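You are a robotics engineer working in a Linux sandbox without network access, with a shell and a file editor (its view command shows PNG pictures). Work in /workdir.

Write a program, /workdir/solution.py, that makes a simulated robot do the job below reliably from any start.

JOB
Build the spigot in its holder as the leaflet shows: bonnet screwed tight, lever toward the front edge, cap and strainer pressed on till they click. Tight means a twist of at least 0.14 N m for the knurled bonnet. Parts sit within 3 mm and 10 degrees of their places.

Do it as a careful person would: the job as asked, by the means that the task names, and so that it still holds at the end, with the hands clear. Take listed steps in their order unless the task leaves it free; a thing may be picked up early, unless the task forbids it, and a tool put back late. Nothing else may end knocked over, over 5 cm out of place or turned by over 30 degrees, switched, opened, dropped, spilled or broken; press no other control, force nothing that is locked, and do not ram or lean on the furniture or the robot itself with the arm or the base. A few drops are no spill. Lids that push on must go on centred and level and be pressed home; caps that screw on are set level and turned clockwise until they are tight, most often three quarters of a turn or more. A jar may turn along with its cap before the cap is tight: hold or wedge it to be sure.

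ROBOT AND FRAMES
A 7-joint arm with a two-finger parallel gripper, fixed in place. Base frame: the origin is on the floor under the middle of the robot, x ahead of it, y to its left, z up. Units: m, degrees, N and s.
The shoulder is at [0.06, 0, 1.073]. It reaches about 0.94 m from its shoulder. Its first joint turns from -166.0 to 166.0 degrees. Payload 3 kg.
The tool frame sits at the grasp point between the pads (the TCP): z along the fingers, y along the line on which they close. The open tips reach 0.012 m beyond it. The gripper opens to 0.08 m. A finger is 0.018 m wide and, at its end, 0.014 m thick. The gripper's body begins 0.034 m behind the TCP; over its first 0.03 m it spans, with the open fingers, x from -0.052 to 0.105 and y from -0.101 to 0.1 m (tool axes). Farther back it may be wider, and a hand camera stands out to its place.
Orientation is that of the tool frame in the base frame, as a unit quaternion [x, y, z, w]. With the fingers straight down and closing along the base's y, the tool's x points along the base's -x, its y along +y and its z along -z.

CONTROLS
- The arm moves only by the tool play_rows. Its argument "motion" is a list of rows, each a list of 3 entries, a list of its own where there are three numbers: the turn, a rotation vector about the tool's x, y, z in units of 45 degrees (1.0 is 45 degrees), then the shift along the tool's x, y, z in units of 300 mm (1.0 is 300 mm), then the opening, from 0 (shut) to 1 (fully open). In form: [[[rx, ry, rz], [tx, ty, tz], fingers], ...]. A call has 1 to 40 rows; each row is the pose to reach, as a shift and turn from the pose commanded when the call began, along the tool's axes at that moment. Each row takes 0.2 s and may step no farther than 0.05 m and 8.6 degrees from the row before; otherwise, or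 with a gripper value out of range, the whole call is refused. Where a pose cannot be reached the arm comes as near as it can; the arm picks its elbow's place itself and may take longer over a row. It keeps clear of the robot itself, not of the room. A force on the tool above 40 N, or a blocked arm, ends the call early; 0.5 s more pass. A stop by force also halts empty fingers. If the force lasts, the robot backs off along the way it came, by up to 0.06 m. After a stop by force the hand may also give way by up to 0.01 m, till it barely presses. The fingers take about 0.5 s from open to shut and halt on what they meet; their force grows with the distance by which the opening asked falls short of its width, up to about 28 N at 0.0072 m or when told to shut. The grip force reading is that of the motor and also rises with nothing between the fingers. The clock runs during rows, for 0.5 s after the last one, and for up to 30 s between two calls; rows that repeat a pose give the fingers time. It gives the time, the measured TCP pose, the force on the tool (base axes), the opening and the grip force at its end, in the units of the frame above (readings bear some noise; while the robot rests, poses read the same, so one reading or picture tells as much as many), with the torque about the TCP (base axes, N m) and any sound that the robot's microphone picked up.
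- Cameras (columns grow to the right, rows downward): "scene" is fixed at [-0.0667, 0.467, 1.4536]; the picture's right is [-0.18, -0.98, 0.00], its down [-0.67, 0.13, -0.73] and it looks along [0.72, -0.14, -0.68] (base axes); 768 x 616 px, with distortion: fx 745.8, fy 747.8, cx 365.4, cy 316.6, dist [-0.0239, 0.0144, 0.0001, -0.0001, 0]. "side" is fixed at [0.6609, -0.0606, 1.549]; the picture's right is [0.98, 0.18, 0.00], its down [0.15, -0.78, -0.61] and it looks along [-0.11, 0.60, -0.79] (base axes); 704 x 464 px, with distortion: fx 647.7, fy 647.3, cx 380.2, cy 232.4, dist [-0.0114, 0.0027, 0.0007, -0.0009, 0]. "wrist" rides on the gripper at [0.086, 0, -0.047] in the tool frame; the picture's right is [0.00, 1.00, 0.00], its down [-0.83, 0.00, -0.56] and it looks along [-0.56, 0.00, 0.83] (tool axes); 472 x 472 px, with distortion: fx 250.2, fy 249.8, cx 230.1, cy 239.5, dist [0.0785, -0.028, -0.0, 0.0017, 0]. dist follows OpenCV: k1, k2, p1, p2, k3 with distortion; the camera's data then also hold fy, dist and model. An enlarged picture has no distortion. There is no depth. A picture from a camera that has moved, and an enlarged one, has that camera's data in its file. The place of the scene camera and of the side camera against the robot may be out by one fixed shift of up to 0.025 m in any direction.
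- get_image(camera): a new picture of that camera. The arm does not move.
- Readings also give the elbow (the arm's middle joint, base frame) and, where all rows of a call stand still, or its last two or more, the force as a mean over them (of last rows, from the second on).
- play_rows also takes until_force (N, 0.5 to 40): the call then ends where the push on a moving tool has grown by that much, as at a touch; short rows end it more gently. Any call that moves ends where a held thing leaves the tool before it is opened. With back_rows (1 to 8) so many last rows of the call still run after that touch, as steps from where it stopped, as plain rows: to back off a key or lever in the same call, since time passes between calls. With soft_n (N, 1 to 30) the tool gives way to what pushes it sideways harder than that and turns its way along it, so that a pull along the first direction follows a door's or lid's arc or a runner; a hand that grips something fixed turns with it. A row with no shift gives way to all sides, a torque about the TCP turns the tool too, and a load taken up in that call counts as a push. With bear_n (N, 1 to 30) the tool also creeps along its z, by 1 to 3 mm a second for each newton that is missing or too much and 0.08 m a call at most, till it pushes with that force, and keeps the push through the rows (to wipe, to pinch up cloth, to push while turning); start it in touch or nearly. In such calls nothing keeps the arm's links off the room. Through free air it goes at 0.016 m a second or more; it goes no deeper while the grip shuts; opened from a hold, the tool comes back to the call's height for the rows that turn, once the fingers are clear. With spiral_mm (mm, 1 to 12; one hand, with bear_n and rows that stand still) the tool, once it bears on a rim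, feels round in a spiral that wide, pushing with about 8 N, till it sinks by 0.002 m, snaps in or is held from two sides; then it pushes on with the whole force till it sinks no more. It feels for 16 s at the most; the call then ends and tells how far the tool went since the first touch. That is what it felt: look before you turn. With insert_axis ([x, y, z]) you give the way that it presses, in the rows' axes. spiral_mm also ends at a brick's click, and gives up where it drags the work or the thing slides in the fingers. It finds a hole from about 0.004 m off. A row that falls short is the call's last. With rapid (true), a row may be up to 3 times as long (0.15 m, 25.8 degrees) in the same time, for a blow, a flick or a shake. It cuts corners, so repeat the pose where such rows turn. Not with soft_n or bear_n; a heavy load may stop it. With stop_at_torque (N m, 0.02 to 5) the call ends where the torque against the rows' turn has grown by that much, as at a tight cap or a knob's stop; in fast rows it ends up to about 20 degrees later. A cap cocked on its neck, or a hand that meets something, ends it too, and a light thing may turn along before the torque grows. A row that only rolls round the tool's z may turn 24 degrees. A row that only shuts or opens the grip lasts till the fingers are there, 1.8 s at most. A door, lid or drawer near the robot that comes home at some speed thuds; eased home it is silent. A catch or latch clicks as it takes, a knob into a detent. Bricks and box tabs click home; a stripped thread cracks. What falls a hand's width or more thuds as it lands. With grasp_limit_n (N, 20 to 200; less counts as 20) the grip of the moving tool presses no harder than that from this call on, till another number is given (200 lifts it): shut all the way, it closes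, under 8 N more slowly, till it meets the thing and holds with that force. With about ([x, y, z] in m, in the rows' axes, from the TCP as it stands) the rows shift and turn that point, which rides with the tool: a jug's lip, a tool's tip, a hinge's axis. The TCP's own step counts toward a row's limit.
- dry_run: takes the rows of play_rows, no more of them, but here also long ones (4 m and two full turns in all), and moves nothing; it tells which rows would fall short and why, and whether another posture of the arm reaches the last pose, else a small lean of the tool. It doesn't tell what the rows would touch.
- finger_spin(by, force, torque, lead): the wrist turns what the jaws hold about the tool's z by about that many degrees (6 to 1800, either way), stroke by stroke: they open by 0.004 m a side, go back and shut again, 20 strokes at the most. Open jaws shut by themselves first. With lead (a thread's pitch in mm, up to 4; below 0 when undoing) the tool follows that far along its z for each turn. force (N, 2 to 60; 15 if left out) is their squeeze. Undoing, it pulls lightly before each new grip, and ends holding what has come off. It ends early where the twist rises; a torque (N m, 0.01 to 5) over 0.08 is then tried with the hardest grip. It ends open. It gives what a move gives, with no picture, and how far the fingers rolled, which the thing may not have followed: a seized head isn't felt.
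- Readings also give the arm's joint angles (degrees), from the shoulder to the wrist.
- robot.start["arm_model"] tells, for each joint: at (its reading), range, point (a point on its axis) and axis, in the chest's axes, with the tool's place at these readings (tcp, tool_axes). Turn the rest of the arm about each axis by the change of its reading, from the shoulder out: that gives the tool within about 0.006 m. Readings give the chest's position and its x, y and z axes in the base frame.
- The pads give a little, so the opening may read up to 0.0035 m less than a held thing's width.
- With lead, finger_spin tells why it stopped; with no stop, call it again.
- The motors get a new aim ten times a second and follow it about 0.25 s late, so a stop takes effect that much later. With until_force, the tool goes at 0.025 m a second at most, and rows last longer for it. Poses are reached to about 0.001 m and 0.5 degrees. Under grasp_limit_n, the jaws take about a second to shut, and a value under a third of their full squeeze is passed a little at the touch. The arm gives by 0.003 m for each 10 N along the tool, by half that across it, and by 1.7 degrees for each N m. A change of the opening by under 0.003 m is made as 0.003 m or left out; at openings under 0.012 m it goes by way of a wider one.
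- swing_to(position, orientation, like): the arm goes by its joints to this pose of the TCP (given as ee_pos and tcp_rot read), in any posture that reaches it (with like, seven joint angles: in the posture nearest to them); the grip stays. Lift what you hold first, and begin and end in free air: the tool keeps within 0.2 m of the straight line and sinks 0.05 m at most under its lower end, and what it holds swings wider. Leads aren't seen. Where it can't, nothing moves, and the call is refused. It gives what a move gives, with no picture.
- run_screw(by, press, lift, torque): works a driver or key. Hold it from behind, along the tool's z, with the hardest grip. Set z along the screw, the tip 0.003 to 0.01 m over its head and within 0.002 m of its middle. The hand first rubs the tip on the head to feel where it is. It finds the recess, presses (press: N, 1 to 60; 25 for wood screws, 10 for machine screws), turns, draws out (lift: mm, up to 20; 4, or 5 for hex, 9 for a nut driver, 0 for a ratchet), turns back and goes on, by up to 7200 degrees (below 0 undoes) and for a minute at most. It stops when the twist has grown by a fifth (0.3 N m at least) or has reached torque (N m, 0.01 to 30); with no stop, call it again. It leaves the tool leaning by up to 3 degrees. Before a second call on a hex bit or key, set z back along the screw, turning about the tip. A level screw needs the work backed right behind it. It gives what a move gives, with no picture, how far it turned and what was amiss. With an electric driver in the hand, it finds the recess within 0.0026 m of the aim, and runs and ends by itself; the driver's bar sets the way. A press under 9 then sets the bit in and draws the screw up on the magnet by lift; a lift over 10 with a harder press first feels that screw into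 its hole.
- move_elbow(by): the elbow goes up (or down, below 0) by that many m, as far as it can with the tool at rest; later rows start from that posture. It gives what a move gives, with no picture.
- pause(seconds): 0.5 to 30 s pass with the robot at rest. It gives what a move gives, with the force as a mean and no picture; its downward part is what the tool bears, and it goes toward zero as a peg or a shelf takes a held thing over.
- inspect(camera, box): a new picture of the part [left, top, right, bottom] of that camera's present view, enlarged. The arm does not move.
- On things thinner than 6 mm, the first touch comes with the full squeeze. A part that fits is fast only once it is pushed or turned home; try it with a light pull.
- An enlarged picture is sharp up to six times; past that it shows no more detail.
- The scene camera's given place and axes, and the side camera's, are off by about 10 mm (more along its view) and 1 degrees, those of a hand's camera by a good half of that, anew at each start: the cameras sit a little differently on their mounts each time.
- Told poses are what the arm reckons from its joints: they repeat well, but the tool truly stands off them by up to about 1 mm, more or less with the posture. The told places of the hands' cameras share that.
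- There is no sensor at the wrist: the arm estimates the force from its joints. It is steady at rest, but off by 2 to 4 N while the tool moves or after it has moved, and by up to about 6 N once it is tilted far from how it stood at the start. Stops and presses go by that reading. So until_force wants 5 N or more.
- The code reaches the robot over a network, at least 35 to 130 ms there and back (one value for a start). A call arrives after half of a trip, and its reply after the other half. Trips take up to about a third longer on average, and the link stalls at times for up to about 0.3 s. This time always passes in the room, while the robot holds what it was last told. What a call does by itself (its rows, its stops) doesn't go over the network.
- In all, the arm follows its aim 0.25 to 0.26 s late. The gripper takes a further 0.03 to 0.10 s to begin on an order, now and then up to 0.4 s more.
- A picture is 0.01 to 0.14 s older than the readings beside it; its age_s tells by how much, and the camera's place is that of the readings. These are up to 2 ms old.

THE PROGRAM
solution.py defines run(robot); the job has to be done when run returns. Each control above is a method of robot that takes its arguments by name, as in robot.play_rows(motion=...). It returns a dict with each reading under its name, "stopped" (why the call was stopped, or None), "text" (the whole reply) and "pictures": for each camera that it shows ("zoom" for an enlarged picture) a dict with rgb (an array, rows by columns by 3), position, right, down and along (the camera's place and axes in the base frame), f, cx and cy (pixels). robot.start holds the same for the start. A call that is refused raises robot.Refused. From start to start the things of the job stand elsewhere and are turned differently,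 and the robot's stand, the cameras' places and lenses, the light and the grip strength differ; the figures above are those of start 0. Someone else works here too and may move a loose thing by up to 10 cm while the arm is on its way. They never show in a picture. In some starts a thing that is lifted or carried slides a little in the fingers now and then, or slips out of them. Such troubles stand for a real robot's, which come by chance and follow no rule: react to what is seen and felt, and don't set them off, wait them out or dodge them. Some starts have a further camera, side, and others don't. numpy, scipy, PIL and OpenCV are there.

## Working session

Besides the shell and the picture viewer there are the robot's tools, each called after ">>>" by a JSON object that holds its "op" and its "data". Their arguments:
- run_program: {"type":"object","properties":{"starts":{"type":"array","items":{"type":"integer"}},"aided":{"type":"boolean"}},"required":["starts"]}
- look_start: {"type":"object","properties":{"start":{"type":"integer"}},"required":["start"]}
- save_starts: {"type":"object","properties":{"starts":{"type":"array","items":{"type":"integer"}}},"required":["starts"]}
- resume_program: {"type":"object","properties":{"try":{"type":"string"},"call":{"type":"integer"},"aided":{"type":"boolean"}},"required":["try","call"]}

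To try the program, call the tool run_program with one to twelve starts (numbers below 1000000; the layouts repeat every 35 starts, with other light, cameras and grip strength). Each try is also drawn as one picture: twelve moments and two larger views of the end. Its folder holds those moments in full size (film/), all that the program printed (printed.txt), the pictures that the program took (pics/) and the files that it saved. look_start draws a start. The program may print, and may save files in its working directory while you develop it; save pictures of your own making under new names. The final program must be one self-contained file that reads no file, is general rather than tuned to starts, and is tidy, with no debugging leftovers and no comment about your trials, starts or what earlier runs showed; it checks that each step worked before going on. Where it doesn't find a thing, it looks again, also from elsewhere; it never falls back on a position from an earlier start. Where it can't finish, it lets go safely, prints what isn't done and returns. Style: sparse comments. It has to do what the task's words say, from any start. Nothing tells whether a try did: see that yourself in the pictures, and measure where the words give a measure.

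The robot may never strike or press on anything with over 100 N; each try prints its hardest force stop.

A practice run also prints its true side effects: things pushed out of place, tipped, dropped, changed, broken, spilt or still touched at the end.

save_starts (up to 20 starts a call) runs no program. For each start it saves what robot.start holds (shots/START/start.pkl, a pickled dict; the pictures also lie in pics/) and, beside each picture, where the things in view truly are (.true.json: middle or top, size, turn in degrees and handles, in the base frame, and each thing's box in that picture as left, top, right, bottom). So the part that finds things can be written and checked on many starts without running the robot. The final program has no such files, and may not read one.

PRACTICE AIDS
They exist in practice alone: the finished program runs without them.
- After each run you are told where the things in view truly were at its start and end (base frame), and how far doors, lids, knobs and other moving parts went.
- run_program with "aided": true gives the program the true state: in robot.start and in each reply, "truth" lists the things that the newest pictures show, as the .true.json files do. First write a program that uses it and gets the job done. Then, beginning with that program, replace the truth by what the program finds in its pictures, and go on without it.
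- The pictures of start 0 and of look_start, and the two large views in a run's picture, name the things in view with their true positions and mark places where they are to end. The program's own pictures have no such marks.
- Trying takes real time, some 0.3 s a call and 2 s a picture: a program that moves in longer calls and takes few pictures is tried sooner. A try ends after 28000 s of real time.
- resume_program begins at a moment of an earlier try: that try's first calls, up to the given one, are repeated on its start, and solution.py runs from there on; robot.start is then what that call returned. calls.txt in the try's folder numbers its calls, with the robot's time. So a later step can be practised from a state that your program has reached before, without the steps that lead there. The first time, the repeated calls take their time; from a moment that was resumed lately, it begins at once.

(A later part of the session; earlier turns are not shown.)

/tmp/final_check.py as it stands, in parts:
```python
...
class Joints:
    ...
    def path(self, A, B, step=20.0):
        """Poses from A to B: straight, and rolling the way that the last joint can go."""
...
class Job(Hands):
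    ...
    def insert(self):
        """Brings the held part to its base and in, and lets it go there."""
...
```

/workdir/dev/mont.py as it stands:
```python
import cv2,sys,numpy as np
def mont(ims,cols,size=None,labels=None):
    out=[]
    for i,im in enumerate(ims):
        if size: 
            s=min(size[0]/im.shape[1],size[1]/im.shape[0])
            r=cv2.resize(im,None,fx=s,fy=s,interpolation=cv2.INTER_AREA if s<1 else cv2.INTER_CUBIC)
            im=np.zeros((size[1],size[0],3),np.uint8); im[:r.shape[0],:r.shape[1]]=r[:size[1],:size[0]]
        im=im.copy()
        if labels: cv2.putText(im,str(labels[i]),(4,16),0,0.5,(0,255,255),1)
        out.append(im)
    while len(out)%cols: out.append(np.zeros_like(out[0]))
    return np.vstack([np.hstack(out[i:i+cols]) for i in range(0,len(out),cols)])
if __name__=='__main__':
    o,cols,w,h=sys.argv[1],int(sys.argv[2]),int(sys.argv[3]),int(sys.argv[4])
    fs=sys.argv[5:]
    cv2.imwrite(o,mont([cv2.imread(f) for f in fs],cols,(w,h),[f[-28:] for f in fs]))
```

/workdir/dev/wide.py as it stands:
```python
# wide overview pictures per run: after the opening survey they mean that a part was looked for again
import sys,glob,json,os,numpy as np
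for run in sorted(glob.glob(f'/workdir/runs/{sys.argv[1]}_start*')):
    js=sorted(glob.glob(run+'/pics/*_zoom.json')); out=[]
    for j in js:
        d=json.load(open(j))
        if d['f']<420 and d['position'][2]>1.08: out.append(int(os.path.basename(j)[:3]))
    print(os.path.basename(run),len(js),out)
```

View /workdir/v/m1.png

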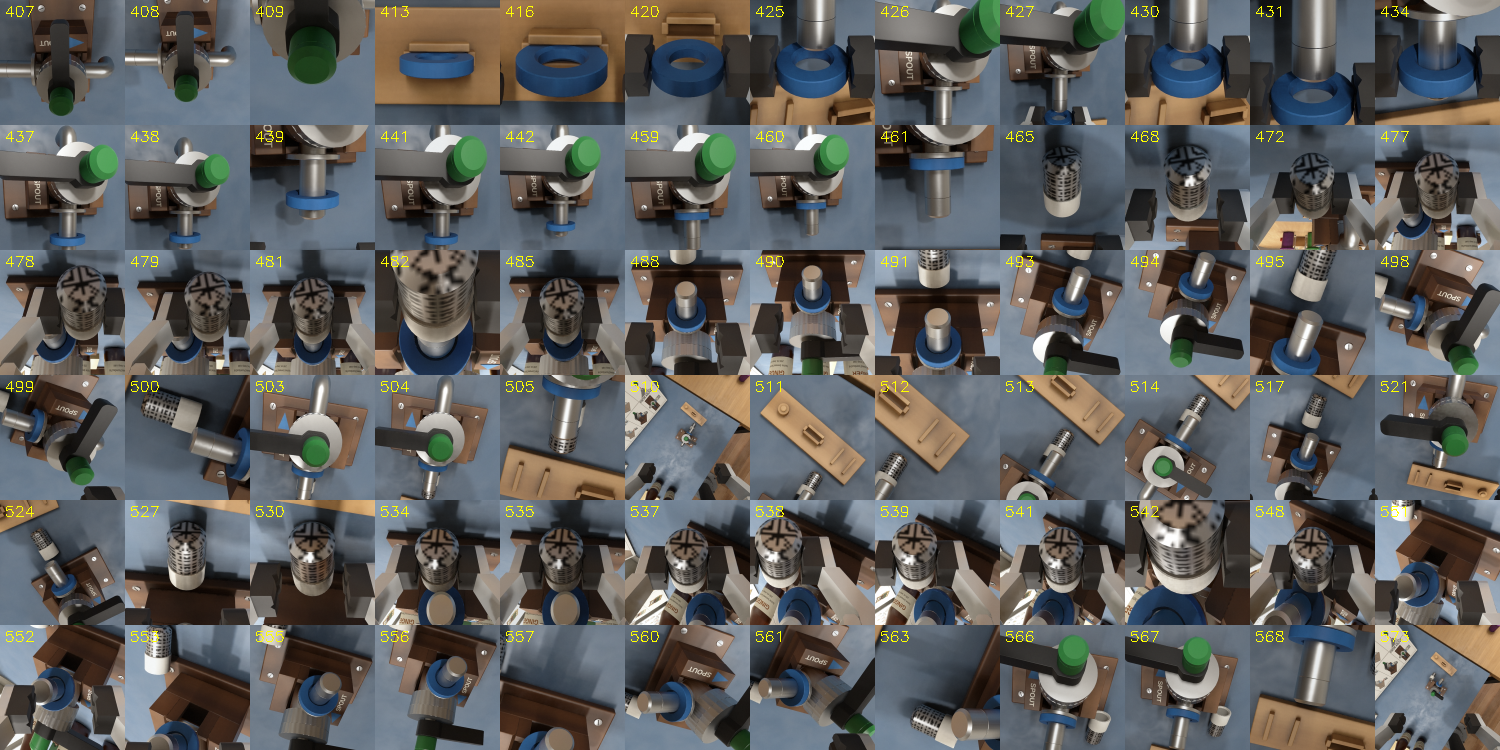

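```bash
cd /workdir && python3 - <<'E'
import sys,glob,os,cv2
sys.path.insert(0,'/workdir/dev')
from mont import mont
ks=[465,468,472,477,481,482,485,488,491,527,530,534]
ims=[cv2.imread(f'/workdir/runs/073_start249/pics/{k}_zoom.png') for k in ks]
cv2.imwrite('/workdir/v/m1.png',mont(ims,4,(330,330),[str(k) for k in ks]))
E
cat src/h_plan.py
```

```text
# ---------------------------------------------------------------- grasps

class Grip(NamedTuple):
    """A place where a part can be pinched."""
    width: float
    span: tuple             # the heights over which it is so wide
    floor: float = -99.0    # the fingers keep above this height,
    pads: float = -99.0     # and their middle above this one
    turns: tuple = tuple(range(0, 360, 15))
    at: np.ndarray = np.eye(4)      # the frame, in the part's, for which all this holds
    cost: float = 0.0


class Part(NamedTuple):
    """Where a part goes and how it is held. It goes in along its own -z."""
    base: str               # what it goes into or onto
    seat: np.ndarray        # its pose in the base's frame
    period: int             # the turn about its z that leaves it alike; 0 for any
    mouth: float            # it meets the base this far from its seat,
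    caught: float           # can't fall off from here on
    drop: float             # and is let go here
    grips: list
    force: float = 8.0      # the push with which it is put in


class Press(NamedTuple):
    """How the fingertips push a part home."""
    top: float              # the height on it that they bear on
    opening: float
    force: float
    aside: float = 0.0      # the tool's offset from its axis
    leaves: float = 0.0     # how far from its seat the fingers meet the base
    follow: float = 0.0     # how far they go aside to meet a part that sits askew


class Hold(NamedTuple):
    lying: np.ndarray       # the part's pose, or one that looks alike
    grasp: np.ndarray       # the tool's pose in that frame
    grip: Grip
    across: bool = True     # the fingers close across the part's z, not along it

    @property
    def width(self):
        return self.grip.width

    def firm(self):
        """Whether enough of the part lies on the pads."""
        low, high = self.grip.span
        x, _, z = apply(inv(self.grasp) @ self.grip.at, np.linspace(low * Z, high * Z, 40)).T
        return not self.across or np.mean((abs(x) < 8.3) & (abs(z - PAD) < 8.3)) * (high - low) > 3.6


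SIDE, OVER = turn(Y, 90), turn(X, 180)
PARTS = dict(
    body=Part("holder", shift(z=FLOOR), 360, 22, 5, 0,
              [Grip(34.1, (1, 35), 23.2, turns=(0, 15, 30, 150, 165, 180, 195, 210, 330, 345)),
               Grip(44.1, (25.6, 34), 26.3, turns=(90, 270), at=shift(5), cost=8),
               Grip(44.1, (25.6, 34), 26.3, turns=(90, 270), at=shift(6.2, 0, 35.1) @ OVER, cost=10),
               Grip(34.1, (1, 34), 20, turns=(0, 15, 165, 180, 195, 345), at=shift(z=35.1) @ OVER, cost=8),
               Grip(16.0, (30, 60), pads=42, at=SHANK, cost=14)]),
    liner=Part("body", shift(z=4), 90, 32, 28.8, 17.5, [Grip(26.0, (1, 29.5), 16)], force=13),
    core=Part("liner", np.eye(4), 180, 32, 14, 0, [Grip(10.0, (30, 44.3), 34.2)]),
    seal=Part("core", shift(z=32.4), 0, 36, 29, 22, [Grip(25.7, (-2.3, 2.3), -5), Grip(25.7, (-2.3, 2.3), -1.9, cost=3)]),
    bonnet=Part("body", shift(z=27.5), 0, 43, 7.8, 6, [Grip(42.0, (0, 20), 7.5), Grip(42.0, (0, 20), pads=7, cost=4)]),
    lever=Part("core", shift(z=44.6), 360, 22, 7, 0,
               [Grip(width, (0, 12), 1.6, turns=(a, a + 180), at=shift(y=y), cost=1.5 * k)
                for k, (width, a, y) in enumerate([(19.9, 90, 0), (12, 90, -23), (61.9, 0, -21.1), (12, 90, -40)])]),
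    cap=Part("core", shift(z=57.0), 0, 10, 4.5, 1.5, [Grip(17.0, (0, 12.4), 2), Grip(17.0, (0, 12.4), pads=2, cost=4)]),
    gasket=Part("body", SHANK @ shift(z=30.1), 0, 35, 29.2, 20, [Grip(31.8, (-3, 3), pads=0, cost=7), Grip(31.8, (-3, 4), -2.6, cost=12)]),
    strainer=Part("body", SHANK @ shift(z=47), 0, 16, 7, 0, [Grip(23.0, (0, 16), pads=13)], force=13))
PRESSES = dict(
    liner=[Press(30, 13, 26, leaves=1.5), Press(30, 16, 26, aside=18)],
    seal=[Press(2.35, 13, 24, follow=1.3)], cap=[Press(14.9, 0, 28)],
    gasket=[Press(3.05, 21, 10)], strainer=[Press(40, 0, 28, follow=9)])
CLICKING = "cap", "strainer"
ON_SHANK = "gasket", "strainer"

RESTING = {name: [shift(z=-apply(T, SHAPES[name].corners)[:, 2].min()) @ T for T in ways] for name, ways in dict(
    body=[np.eye(4), turn(X, 90), turn(X, -90), OVER], liner=[np.eye(4), SIDE], core=[np.eye(4), SIDE],
    seal=[np.eye(4)], bonnet=[np.eye(4), SIDE, OVER], lever=[np.eye(4), SIDE], cap=[np.eye(4), SIDE, OVER],
    gasket=[SIDE, np.eye(4)], strainer=[SIDE, np.eye(4), OVER]).items()}
REVERSED = dict(seal=OVER, gasket=OVER, liner=shift(z=30) @ OVER, lever=shift(z=12) @ turn(Y, 180))
ON_REST = dict(seal=[shift(0, 56, 14.85)], gasket=[shift(z=21.85) @ SIDE],
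               strainer=[shift(0, -56, 18.2) @ turn(Z, a) @ shift(x=-16) @ turn(Y, 93.4) for a in (0, 180)])


def attitudes(name):
    """Turns of a part that cover the ways in which it can come to lie."""
    if name in ("body", "lever"):
        tips = [np.eye(4)] + [turn(Y if name == "body" else X, a) for a in (-14, 14)]
        return [turn(Z, a) @ tip @ frame(T[:3, :3], 0 * X) for T in RESTING[name] for tip in tips for a in range(0, 360, 6)]
    return [turn(Z, a) @ turn(Y, polar) for polar in range(0, 91 if name in REVERSED else 181, 15)
            for a in np.linspace(0, 360, 1 + int(24 * np.sin(np.radians(polar))), endpoint=False)]


TILTS = [k * a for a in (4, 10, 15, 20, 25, 29, 34, 40, 45, 52, 60, 70, 80, 90, 100, 110, 120, 135, 150, 165) for k in (1, -1)] + [0, 180]
OFF_CENTRE = [(0, 0), (0, -1.5), (0, -2.9), (0, -4), (0, -5), (4.5, 0), (-4.5, 0), (4.5, -2.5), (-4.5, -2.5)]
YAWS = [turn(Z, a) for a in range(0, 360, 20)]
PAD = 3.3       # the pads' middle lies this far beyond the TCP
PLAY = 8.0      # the fingers open this much wider than a part
HOVER = 5.0     # a part waits this far from the mouth of its base
BACK = shift(z=-45)


@cache
def touch(floor, azimuth, tilt, pads=-99.0):
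    """The tool's pose, in a part's frame, with the pads astride its z and the fingers' lowest corner at floor."""
    reach = 8.7 * abs(np.cos(np.radians(tilt))) + 9 * abs(np.sin(np.radians(tilt)))
    return turn(Z, azimuth) @ shift(z=max(floor + reach, pads)) @ DOWN @ turn(Y, tilt) @ shift(z=-PAD)


def poke(top, azimuth, tilt):
    """The tool's pose, in a part's frame, with the fingertips, or their leading corners, on its z at top."""
    return turn(Z, azimuth) @ shift(z=top) @ DOWN @ turn(Y, tilt) @ shift(x=9 * np.sign(tilt), z=-12)


def cheapest(costs, extra):
    """The index with the least costs[k] + extra(k), or None. extra is slow and never below 0."""
    best, least = None, np.inf
    for k in np.argsort(costs):
        if costs[k] >= least:
            break
        cost = costs[k] + extra(k)
        if cost < least:
            best, least = k, cost
    return best


def drops(part):
    """Where a part may be let go, each with a cost."""
    return [(part.drop + k * (part.caught - part.drop), 4 * k) for k in (0, 0.25, 0.5)]


def any_hold(name, lying, choose):
    """What choose gives for a part's pose. Holds are tried 15 degrees apart; on a round part there are more in between."""
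    turns = (0,) if PARTS[name].period else (0, 5, 10)
    return next(filter(None, (choose(lying @ turn(Z, a)) for a in turns)), None)


def all_holds(name, lying):
    part, heights = PARTS[name], SHAPES[name].corners[:, 2]
    for T in [lying, lying @ REVERSED[name]] if name in REVERSED else [lying]:
        for grip in part.grips:
            yield from (Hold(T, grip.at @ touch(grip.floor, a, t, grip.pads), grip) for a in grip.turns for t in TILTS)
    # Taken by its wall the gasket stays round; a hold by the ends frees what has rolled against something.
    places = [(-19.4, 9), (19.4, 9)] if name == "gasket" else [(0, PAD)] * (name in ("liner", "core", "cap", "strainer"))
    ends, middle = Grip(np.ptp(heights), (0, 0), cost=4 * (name != "gasket")), shift(z=(heights.min() + heights.max()) / 2)
    yield from (Hold(lying, middle @ turn(Z, a) @ F @ shift(*place) @ turn(X, 90), ends, False)
                for place in places for F in (np.eye(4), OVER) for a in range(0, 360, 15))


def releases(name, grasp, width):
    """The ways to leave a held part over the origin: (cost, its pose when let go, its pose once it has settled)."""
    shape, along, closing = SHAPES[name], grasp[:3, 2], grasp[:3, 1]
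    size = np.ptp(shape.corners, axis=0)
    steady = np.degrees(np.arctan2(size[:2].min(), size[2]))

    def lying(down):
        y = unit(closing - down * (closing @ down))
        T = frame([np.cross(down, y), y, -down], 0 * X)
        return shift(*-apply(T, shape.middle)[:2], -apply(T, shape.corners)[:, 2].min()) @ T

    for rank, way in enumerate(RESTING[name]):
        sideways = abs(way[2, 2]) < 0.5
        down = unit(along * (1, 1, 0)) if sideways and name not in ("body", "lever") else -way[2, :3]
        down = -down if name in REVERSED and down @ along < 0 else down
        lean = between(down, along)
        for tip in (0, 9, 14, 19, 29) if abs(down @ closing) < 0.5 else ():
            if tip <= min(lean, 0.65 * (90 - steady) if sideways else 0.55 * steady) and lean - tip < 66:
                T = lying(turn(unit(np.cross(down, along)), tip)[:3, :3] @ down)
                up = (T @ grasp)[2]
                height = max(0.3 - up[3] - min((HAND @ up[:3]).min() - 3, (fingers(width + PLAY) @ up[:3]).min()), 0)
                if height < 18:
                    yield 25 * rank + tip / 3 + height, shift(z=height) @ T, lying(down)


class Planner:
    """Chooses how to hold a part, so that the hand has room both where it lies and where it goes."""

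    def __init__(self, room, margin=0.0):
        """margin: a hold has to stay possible if things lie about that much otherwise."""
        self.room, self.margin, self.tried, self.used, self.crowded = room, margin, [], [], []

    def costs(self, poses):
        """How awkward each tool pose is for the arm."""
        poses, which = np.unique(np.reshape(poses, (-1, 4, 4)).round(4) + 0.0, axis=0, return_inverse=True)
        lean, cost = np.degrees(np.arccos(np.clip(-poses[:, 2, 2], -1, 1))), np.full(len(poses), np.inf)
        fair = np.flatnonzero((lean < 66) & (abs(poses[:, 2, 1]) < 0.72))
        if len(fair):
            slack = self.room.joints.solve(poses[fair])[0]
            roll = np.array([self.room.joints.roll(T) for T in poses[fair]])
            cost[fair] = (lean[fair] / 20) ** 1.5 + ((roll + 40) / 110) ** 2 + np.maximum(25 - slack, 0) / 7
            cost[fair[slack < 5 + 2 * self.margin]] = np.inf
        for T in self.room.balked:
            cost += 6 * ((norm((poses - T)[:, :3, 3], axis=1) < 80) & (norm((poses - T)[:, :3, :3], axis=(1, 2)) < 0.55))
        return cost[which.ravel()]

    def pick_cost(self, name, hold):
        """The cost of taking a part from where it lies."""
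        tool, opening = hold.lying @ hold.grasp, hold.width + PLAY
        way = [tool @ shift(z=-d) for d in (0, 12, 25, 45)]
        if not hold.firm() or self.room.gap(way, opening) < 0.7:
            return np.inf
        shut = self.room.gap([tool, shift(z=20) @ tool], max(hold.width - 5, 0), ignore=(name, "bench"))
        beside = self.room.gap(way, opening, ignore=(name, "bench", "rest"))
        if min(shut - self.margin / 4, beside - self.margin) < 0.7:
            return np.inf
        return max(8 - beside, 0) / 2 + 2 * max(2 - shut, 0) + 3 * sum(near(T, tool, 2, 12) for T in self.tried)

    def place_cost(self, name, tool, width, axis, need):
        """The cost of bringing a part along axis toward its seat, where the tool has that pose, and where to let go."""
        part = PARTS[name]
        for drop, cost in drops(part):
            way = [shift(*d * axis) @ tool for d in np.linspace(drop, part.mouth + HOVER, 5)]
            away = [way[0] @ shift(z=-d) for d in (0, 10, 25, 45)]
            gap = self.room.gap(way, width, ignore=(name,), enough=need)
            if gap > need and (gap := min(gap, self.room.gap(away, width + PLAY, ignore=(name,), enough=need))) > need:
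                sightline = apply(way[0], np.linspace(1, 0.6, 6)[:, None] * MOUNT[:3, 3])
                tight = max(8 - self.room.gap(way, None, ignore=(name,)), 0) + max(14 - self.room.clearance(sightline, ignore=(name,)), 0)
                return cost + tight / 3 + 2 * max(1.5 - gap, 0), drop
        return np.inf, None

    def holds(self, name, lying, tool):
        """The ways to hold a part that the arm can reach, and their costs from where the tool is."""
        holds = list(all_holds(name, lying))
        for hold, cost in zip(holds, self.costs([hold.lying @ hold.grasp for hold in holds])):
            if cost < np.inf:
                elsewhere = np.trace((hold.lying @ hold.grasp)[:3, :3].T @ tool[:3, :3]) < 2.93
                yield hold, cost + hold.grip.cost + 0.6 * elsewhere

    def choose(self, name, options, end_cost):
        """The best hold among options, each a hold, an end and a cost to which end_cost(hold, end) adds; or None."""
        picks, count = {}, len(OFF_CENTRE)

        def moved(i):
            hold, (x, z) = options[i // count][0], OFF_CENTRE[i % count]
            return hold._replace(grasp=hold.grasp @ shift(x * hold.across, 0, z))

        def extra(i):
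            hold, end, _ = options[i // count]
            key = id(hold), i % count
            if key not in picks:
                picks[key] = self.pick_cost(name, moved(i))
            return picks[key] if picks[key] == np.inf else picks[key] + end_cost(moved(i), end)

        best = cheapest(np.add.outer([cost for *_, cost in options], abs(np.array(OFF_CENTRE)).sum(1) / 3).ravel(), extra)
        return None if best is None else moved(best)

    def toward(self, name, lying, tool, ends):
        """The options for taking a part to any of the poses ends."""
        options = [(hold, T, cost) for hold, cost in self.holds(name, lying, tool) for T in ends]
        return [(hold, T, cost + more) for (hold, T, cost), more in zip(options, self.costs([T @ hold.grasp for hold, T, _ in options]))]

    def plan(self, name, lying, seat, tool):
        """The hold by which a part goes straight to its seat, or None."""
        known = {}

        def end_cost(hold, T):
            key = ((T @ hold.grasp).round(2) + 0.0).tobytes(), hold.width
            if key not in known:
                known[key] = self.place_cost(name, T @ hold.grasp, hold.width, seat[:3, 2], 0.6)[0]
            return known[key]

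        return self.choose(name, self.toward(name, lying, tool, [seat @ turn(Z, a) for a in range(0, 360, PARTS[name].period or 15)]), end_cost)

    def deliver(self, name, seat, held, width):
        """For a part that is held so: the best of the poses alike to seat and where to let go, or None."""
        seats = [seat @ turn(Z, a) for a in range(0, 360, PARTS[name].period or 5)]
        place = cache(lambda k: self.place_cost(name, seats[k] @ inv(held), width, seat[:3, 2], 0))
        best = cheapest(self.costs([T @ inv(held) for T in seats]), lambda k: place(k)[0])
        return None if best is None else (seats[best], place(best)[1])

    def roominess(self, name, places):
        """How well each of the places suits a part: clear of other things, in easy reach and away from the bench's edges."""
        room, holder = self.room, self.room.poses["holder"]
        others = [shape_of(other).distance(apply(inv(T), places + 5 * Z)) for other, T in room.poses.items() if other != name]
        reach = norm((places - room.joints.shoulder)[:, :2], axis=1)
        score = np.minimum(np.min(others, 0), 80) - np.maximum(abs(reach - 560) - 90, 0) / 3
        for point, radius in [(holder[:3, 3], 110)] + [(point, 160) for point in self.crowded]:
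            score[norm(places - point, axis=1) < radius] -= 40
        return score - np.maximum(abs(apply(inv(holder), places)[:, :2] + (0, 25)) - (160, 120), 0).sum(1)

    def free_spots(self, name):
        places = apply(self.room.poses["holder"], grid((160, 120, 0), 20) - 25 * Y) * (1, 1, 0) + self.room.level * Z
        return peaks(places, self.roominess(name, places) + 100, 0, 60, 3)

    def leave(self, name, grasp, width, spots):
        """For a part that is held so, the best of its releases on one of the spots; the cost is infinite if there is none."""
        ways = [(cost + 2 * k, shift(*spot) @ R @ T, shift(*spot) @ R @ settled)
                for cost, T, settled in releases(name, grasp, width) for k, spot in enumerate(spots) for R in YAWS]
        costs = np.add([way[0] for way in ways], self.costs([T @ grasp for _, T, _ in ways]))

        @cache
        def extra(k):
            tool = ways[k][1] @ grasp
            way = [tool @ shift(z=-d) for d in (0, 12, 25, 45)] + [shift(z=25) @ tool]
            gap = self.room.gap(way, width + PLAY, ignore=(name, "bench"), enough=2)
            return np.inf if gap < 2 else max(15 - gap, 0) / 2 + 10 * sum(near(T, ways[k][2], 30, 50) for T in self.used)

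        best = cheapest(costs, extra)
        return (np.inf, None, None) if best is None else (costs[best] + extra(best), *ways[best][1:])

    def plan_aside(self, name, lying, tool):
        """The hold by which a part is moved to a free spot, the right way up if that can be, or None."""
        spots, options = self.free_spots(name), []
        for hold, cost in self.holds(name, lying, tool):
            least = min((way[0] + (between(-Z, (way[1] @ hold.grasp)[:3, 2]) / 20) ** 1.5 for way in releases(name, hold.grasp, hold.width)), default=np.inf)
            options.append((hold, least, cost + least))
        return self.choose(name, options, lambda hold, least: max(self.leave(name, hold.grasp, hold.width, spots)[0] - least - 3, 0))

    def blocker(self, name, loose, tool):
        """A loose part that keeps the hand from another, or None."""
        room, lying = self.room.copy(), self.room.poses[name]
        for other in sorted(loose, key=lambda other: norm((room.poses[other] - lying)[:3, 3]))[:5]:
            del room.poses[other]
            if any_hold(name, lying, lambda T: Planner(room).plan_aside(name, T, tool)):
                return other
        return None

    def plan_shove(self, name):
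        """For a part that can't be taken: the shut fingers' pose behind it and their push into the open, or None."""
        room, skin = self.room, apply(self.room.poses[name], skin_of(name))
        foot = np.r_[skin.mean(0)[:2], skin[:, 2].min()]
        pushes = [70 * way for way in RING if room.clearance(np.vstack([skin + k * way for k in (15, 35, 55)]), ignore=(name, "bench")) > 0]
        ways = [(shift(*foot + unit(push) * (((skin - foot) @ unit(push)).min() - 18)) @ touch(2, a, t), push)
                for push in pushes for a in range(0, 360, 30) for t in (0, 20, -20, 40, -40)]

        def extra(k):
            start, push = ways[k]
            end = shift(*push) @ start
            gap = min(room.gap([start, start @ shift(z=-20), start @ BACK], 0),
                      room.gap([shift(*push / 2) @ start, end, end @ BACK], 0, ignore=(name,)))
            return np.inf if gap < 1.5 else 3 * sum(near(T, start, 10, 30) for T in self.tried)

        if not ways:
            return None
        best = cheapest(self.costs([start for start, _ in ways]) - self.roominess(name, foot + [push for _, push in ways]) / 4, extra)
        return None if best is None else ways[best]

    def plan_shift(self, name, lying, goal, tool):
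        """The hold by which a part on the holder is eased to a pose close by, or None."""
        def end_cost(hold, T):
            end = T @ hold.grasp
            return 0 if self.room.gap([end, end @ shift(z=-20), end @ BACK], hold.width + PLAY, ignore=(name,)) > 0.7 else np.inf

        return self.choose(name, [option for option in self.toward(name, lying, tool, [goal]) if option[0].across], end_cost)

    def pressing(self, name, press, seat, short):
        """The tool's pose when it has pushed a part, now short of its seat, as far as that press goes, or None."""
        tools = [seat @ poke(press.top + press.leaves, a, t) @ shift(y=press.aside) for a in range(0, 360, 15) for t in TILTS if abs(t) <= 90]
        repeats = [2 * sum(near(T, tool, 6, 12) for T in self.tried) for tool in tools]
        ignore = (name, PARTS[name].base) if press.aside else (name,)

        def extra(k):
            way = [shift(*d * seat[:3, 2]) @ tools[k] for d in np.linspace(1.5, short + 4, 3)]
            away = [way[-1] @ BACK, way[-1] @ shift(z=-20)]
            gap = self.room.gap(way + away, press.opening, ignore=ignore)
            if gap < 0.5:
                return np.inf
            stretched = max(20 - self.room.joints.solve(away)[0].min(), 0)
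            return max(1.5 - gap, 0) * 2 + max(10 - self.room.gap(way, None, ignore=ignore), 0) / 2 + stretched / 5

        best = cheapest(self.costs(tools) + repeats, extra)
        return None if best is None else tools[best]


def hemmed_in(room, tool):
    """The parts that the hand might not get at, to take them to their seats, by the time that their turn comes."""
    future = room.copy()
    for name, part in PARTS.items():
        seat = future.poses[part.base] @ part.seat
        if name in future.poses and Planner(future, 2.5).plan(name, future.poses[name], seat, tool) is None:
            yield name
        future.poses[name] = seat
```

View /workdir/v/m1.png

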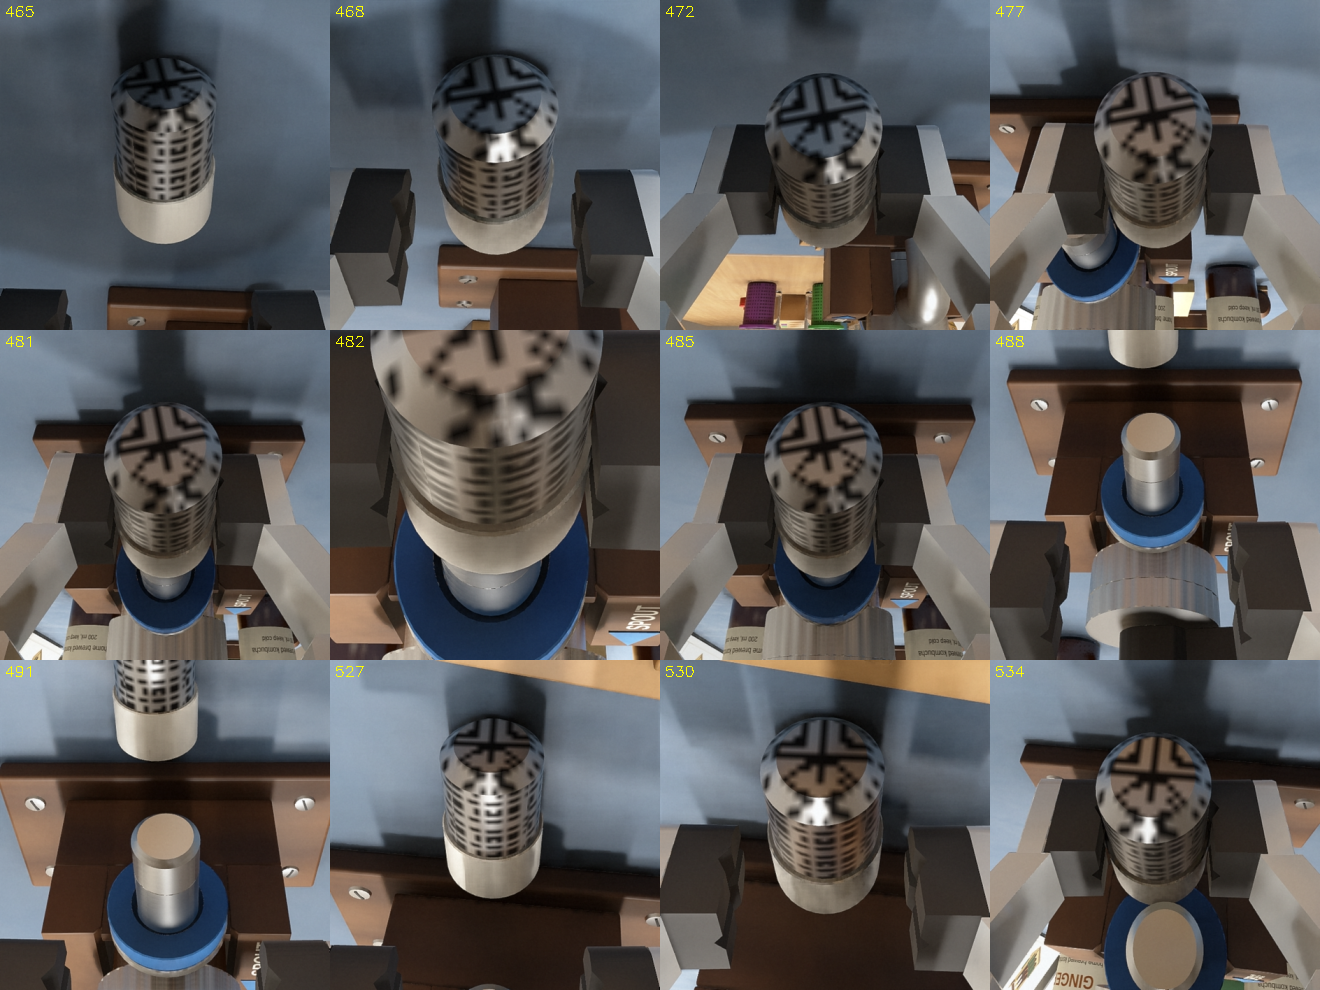

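```bash
cd /workdir && python3 dev/wide.py 073; python3 - <<'E'
import sys,glob,os,cv2
sys.path.insert(0,'/workdir/dev')
from mont import mont
fs=sorted(glob.glob('/workdir/runs/073_start241/pics/*_zoom.png'))
print(len(fs))
fs=fs[-150:-66]
ims=[cv2.imread(f) for f in fs]; lab=[os.path.basename(f)[:3] for f in fs]
cv2.imwrite('/workdir/v/m1.png',mont(ims,12,(125,125),lab))
E
```

```text
073_start240 171 [5, 23, 42]
073_start241 326 [5, 23, 44, 122, 446, 520, 566, 590, 616, 634, 653, 674]
073_start242 178 [5, 23, 45]
073_start243 186 [5, 23, 45, 288]
073_start244 195 [5, 23, 46, 436]
073_start245 196 [5, 23, 46, 250, 304, 389]
073_start246 193 [5, 23, 45, 60]
073_start247 166 [5, 23, 43, 48]
073_start248 180 [5, 23, 45, 256]
073_start249 244 [4, 12, 31, 51, 510, 573]
073_start250 206 [5, 24, 45]
073_start251 174 [5, 23, 42]
326
```

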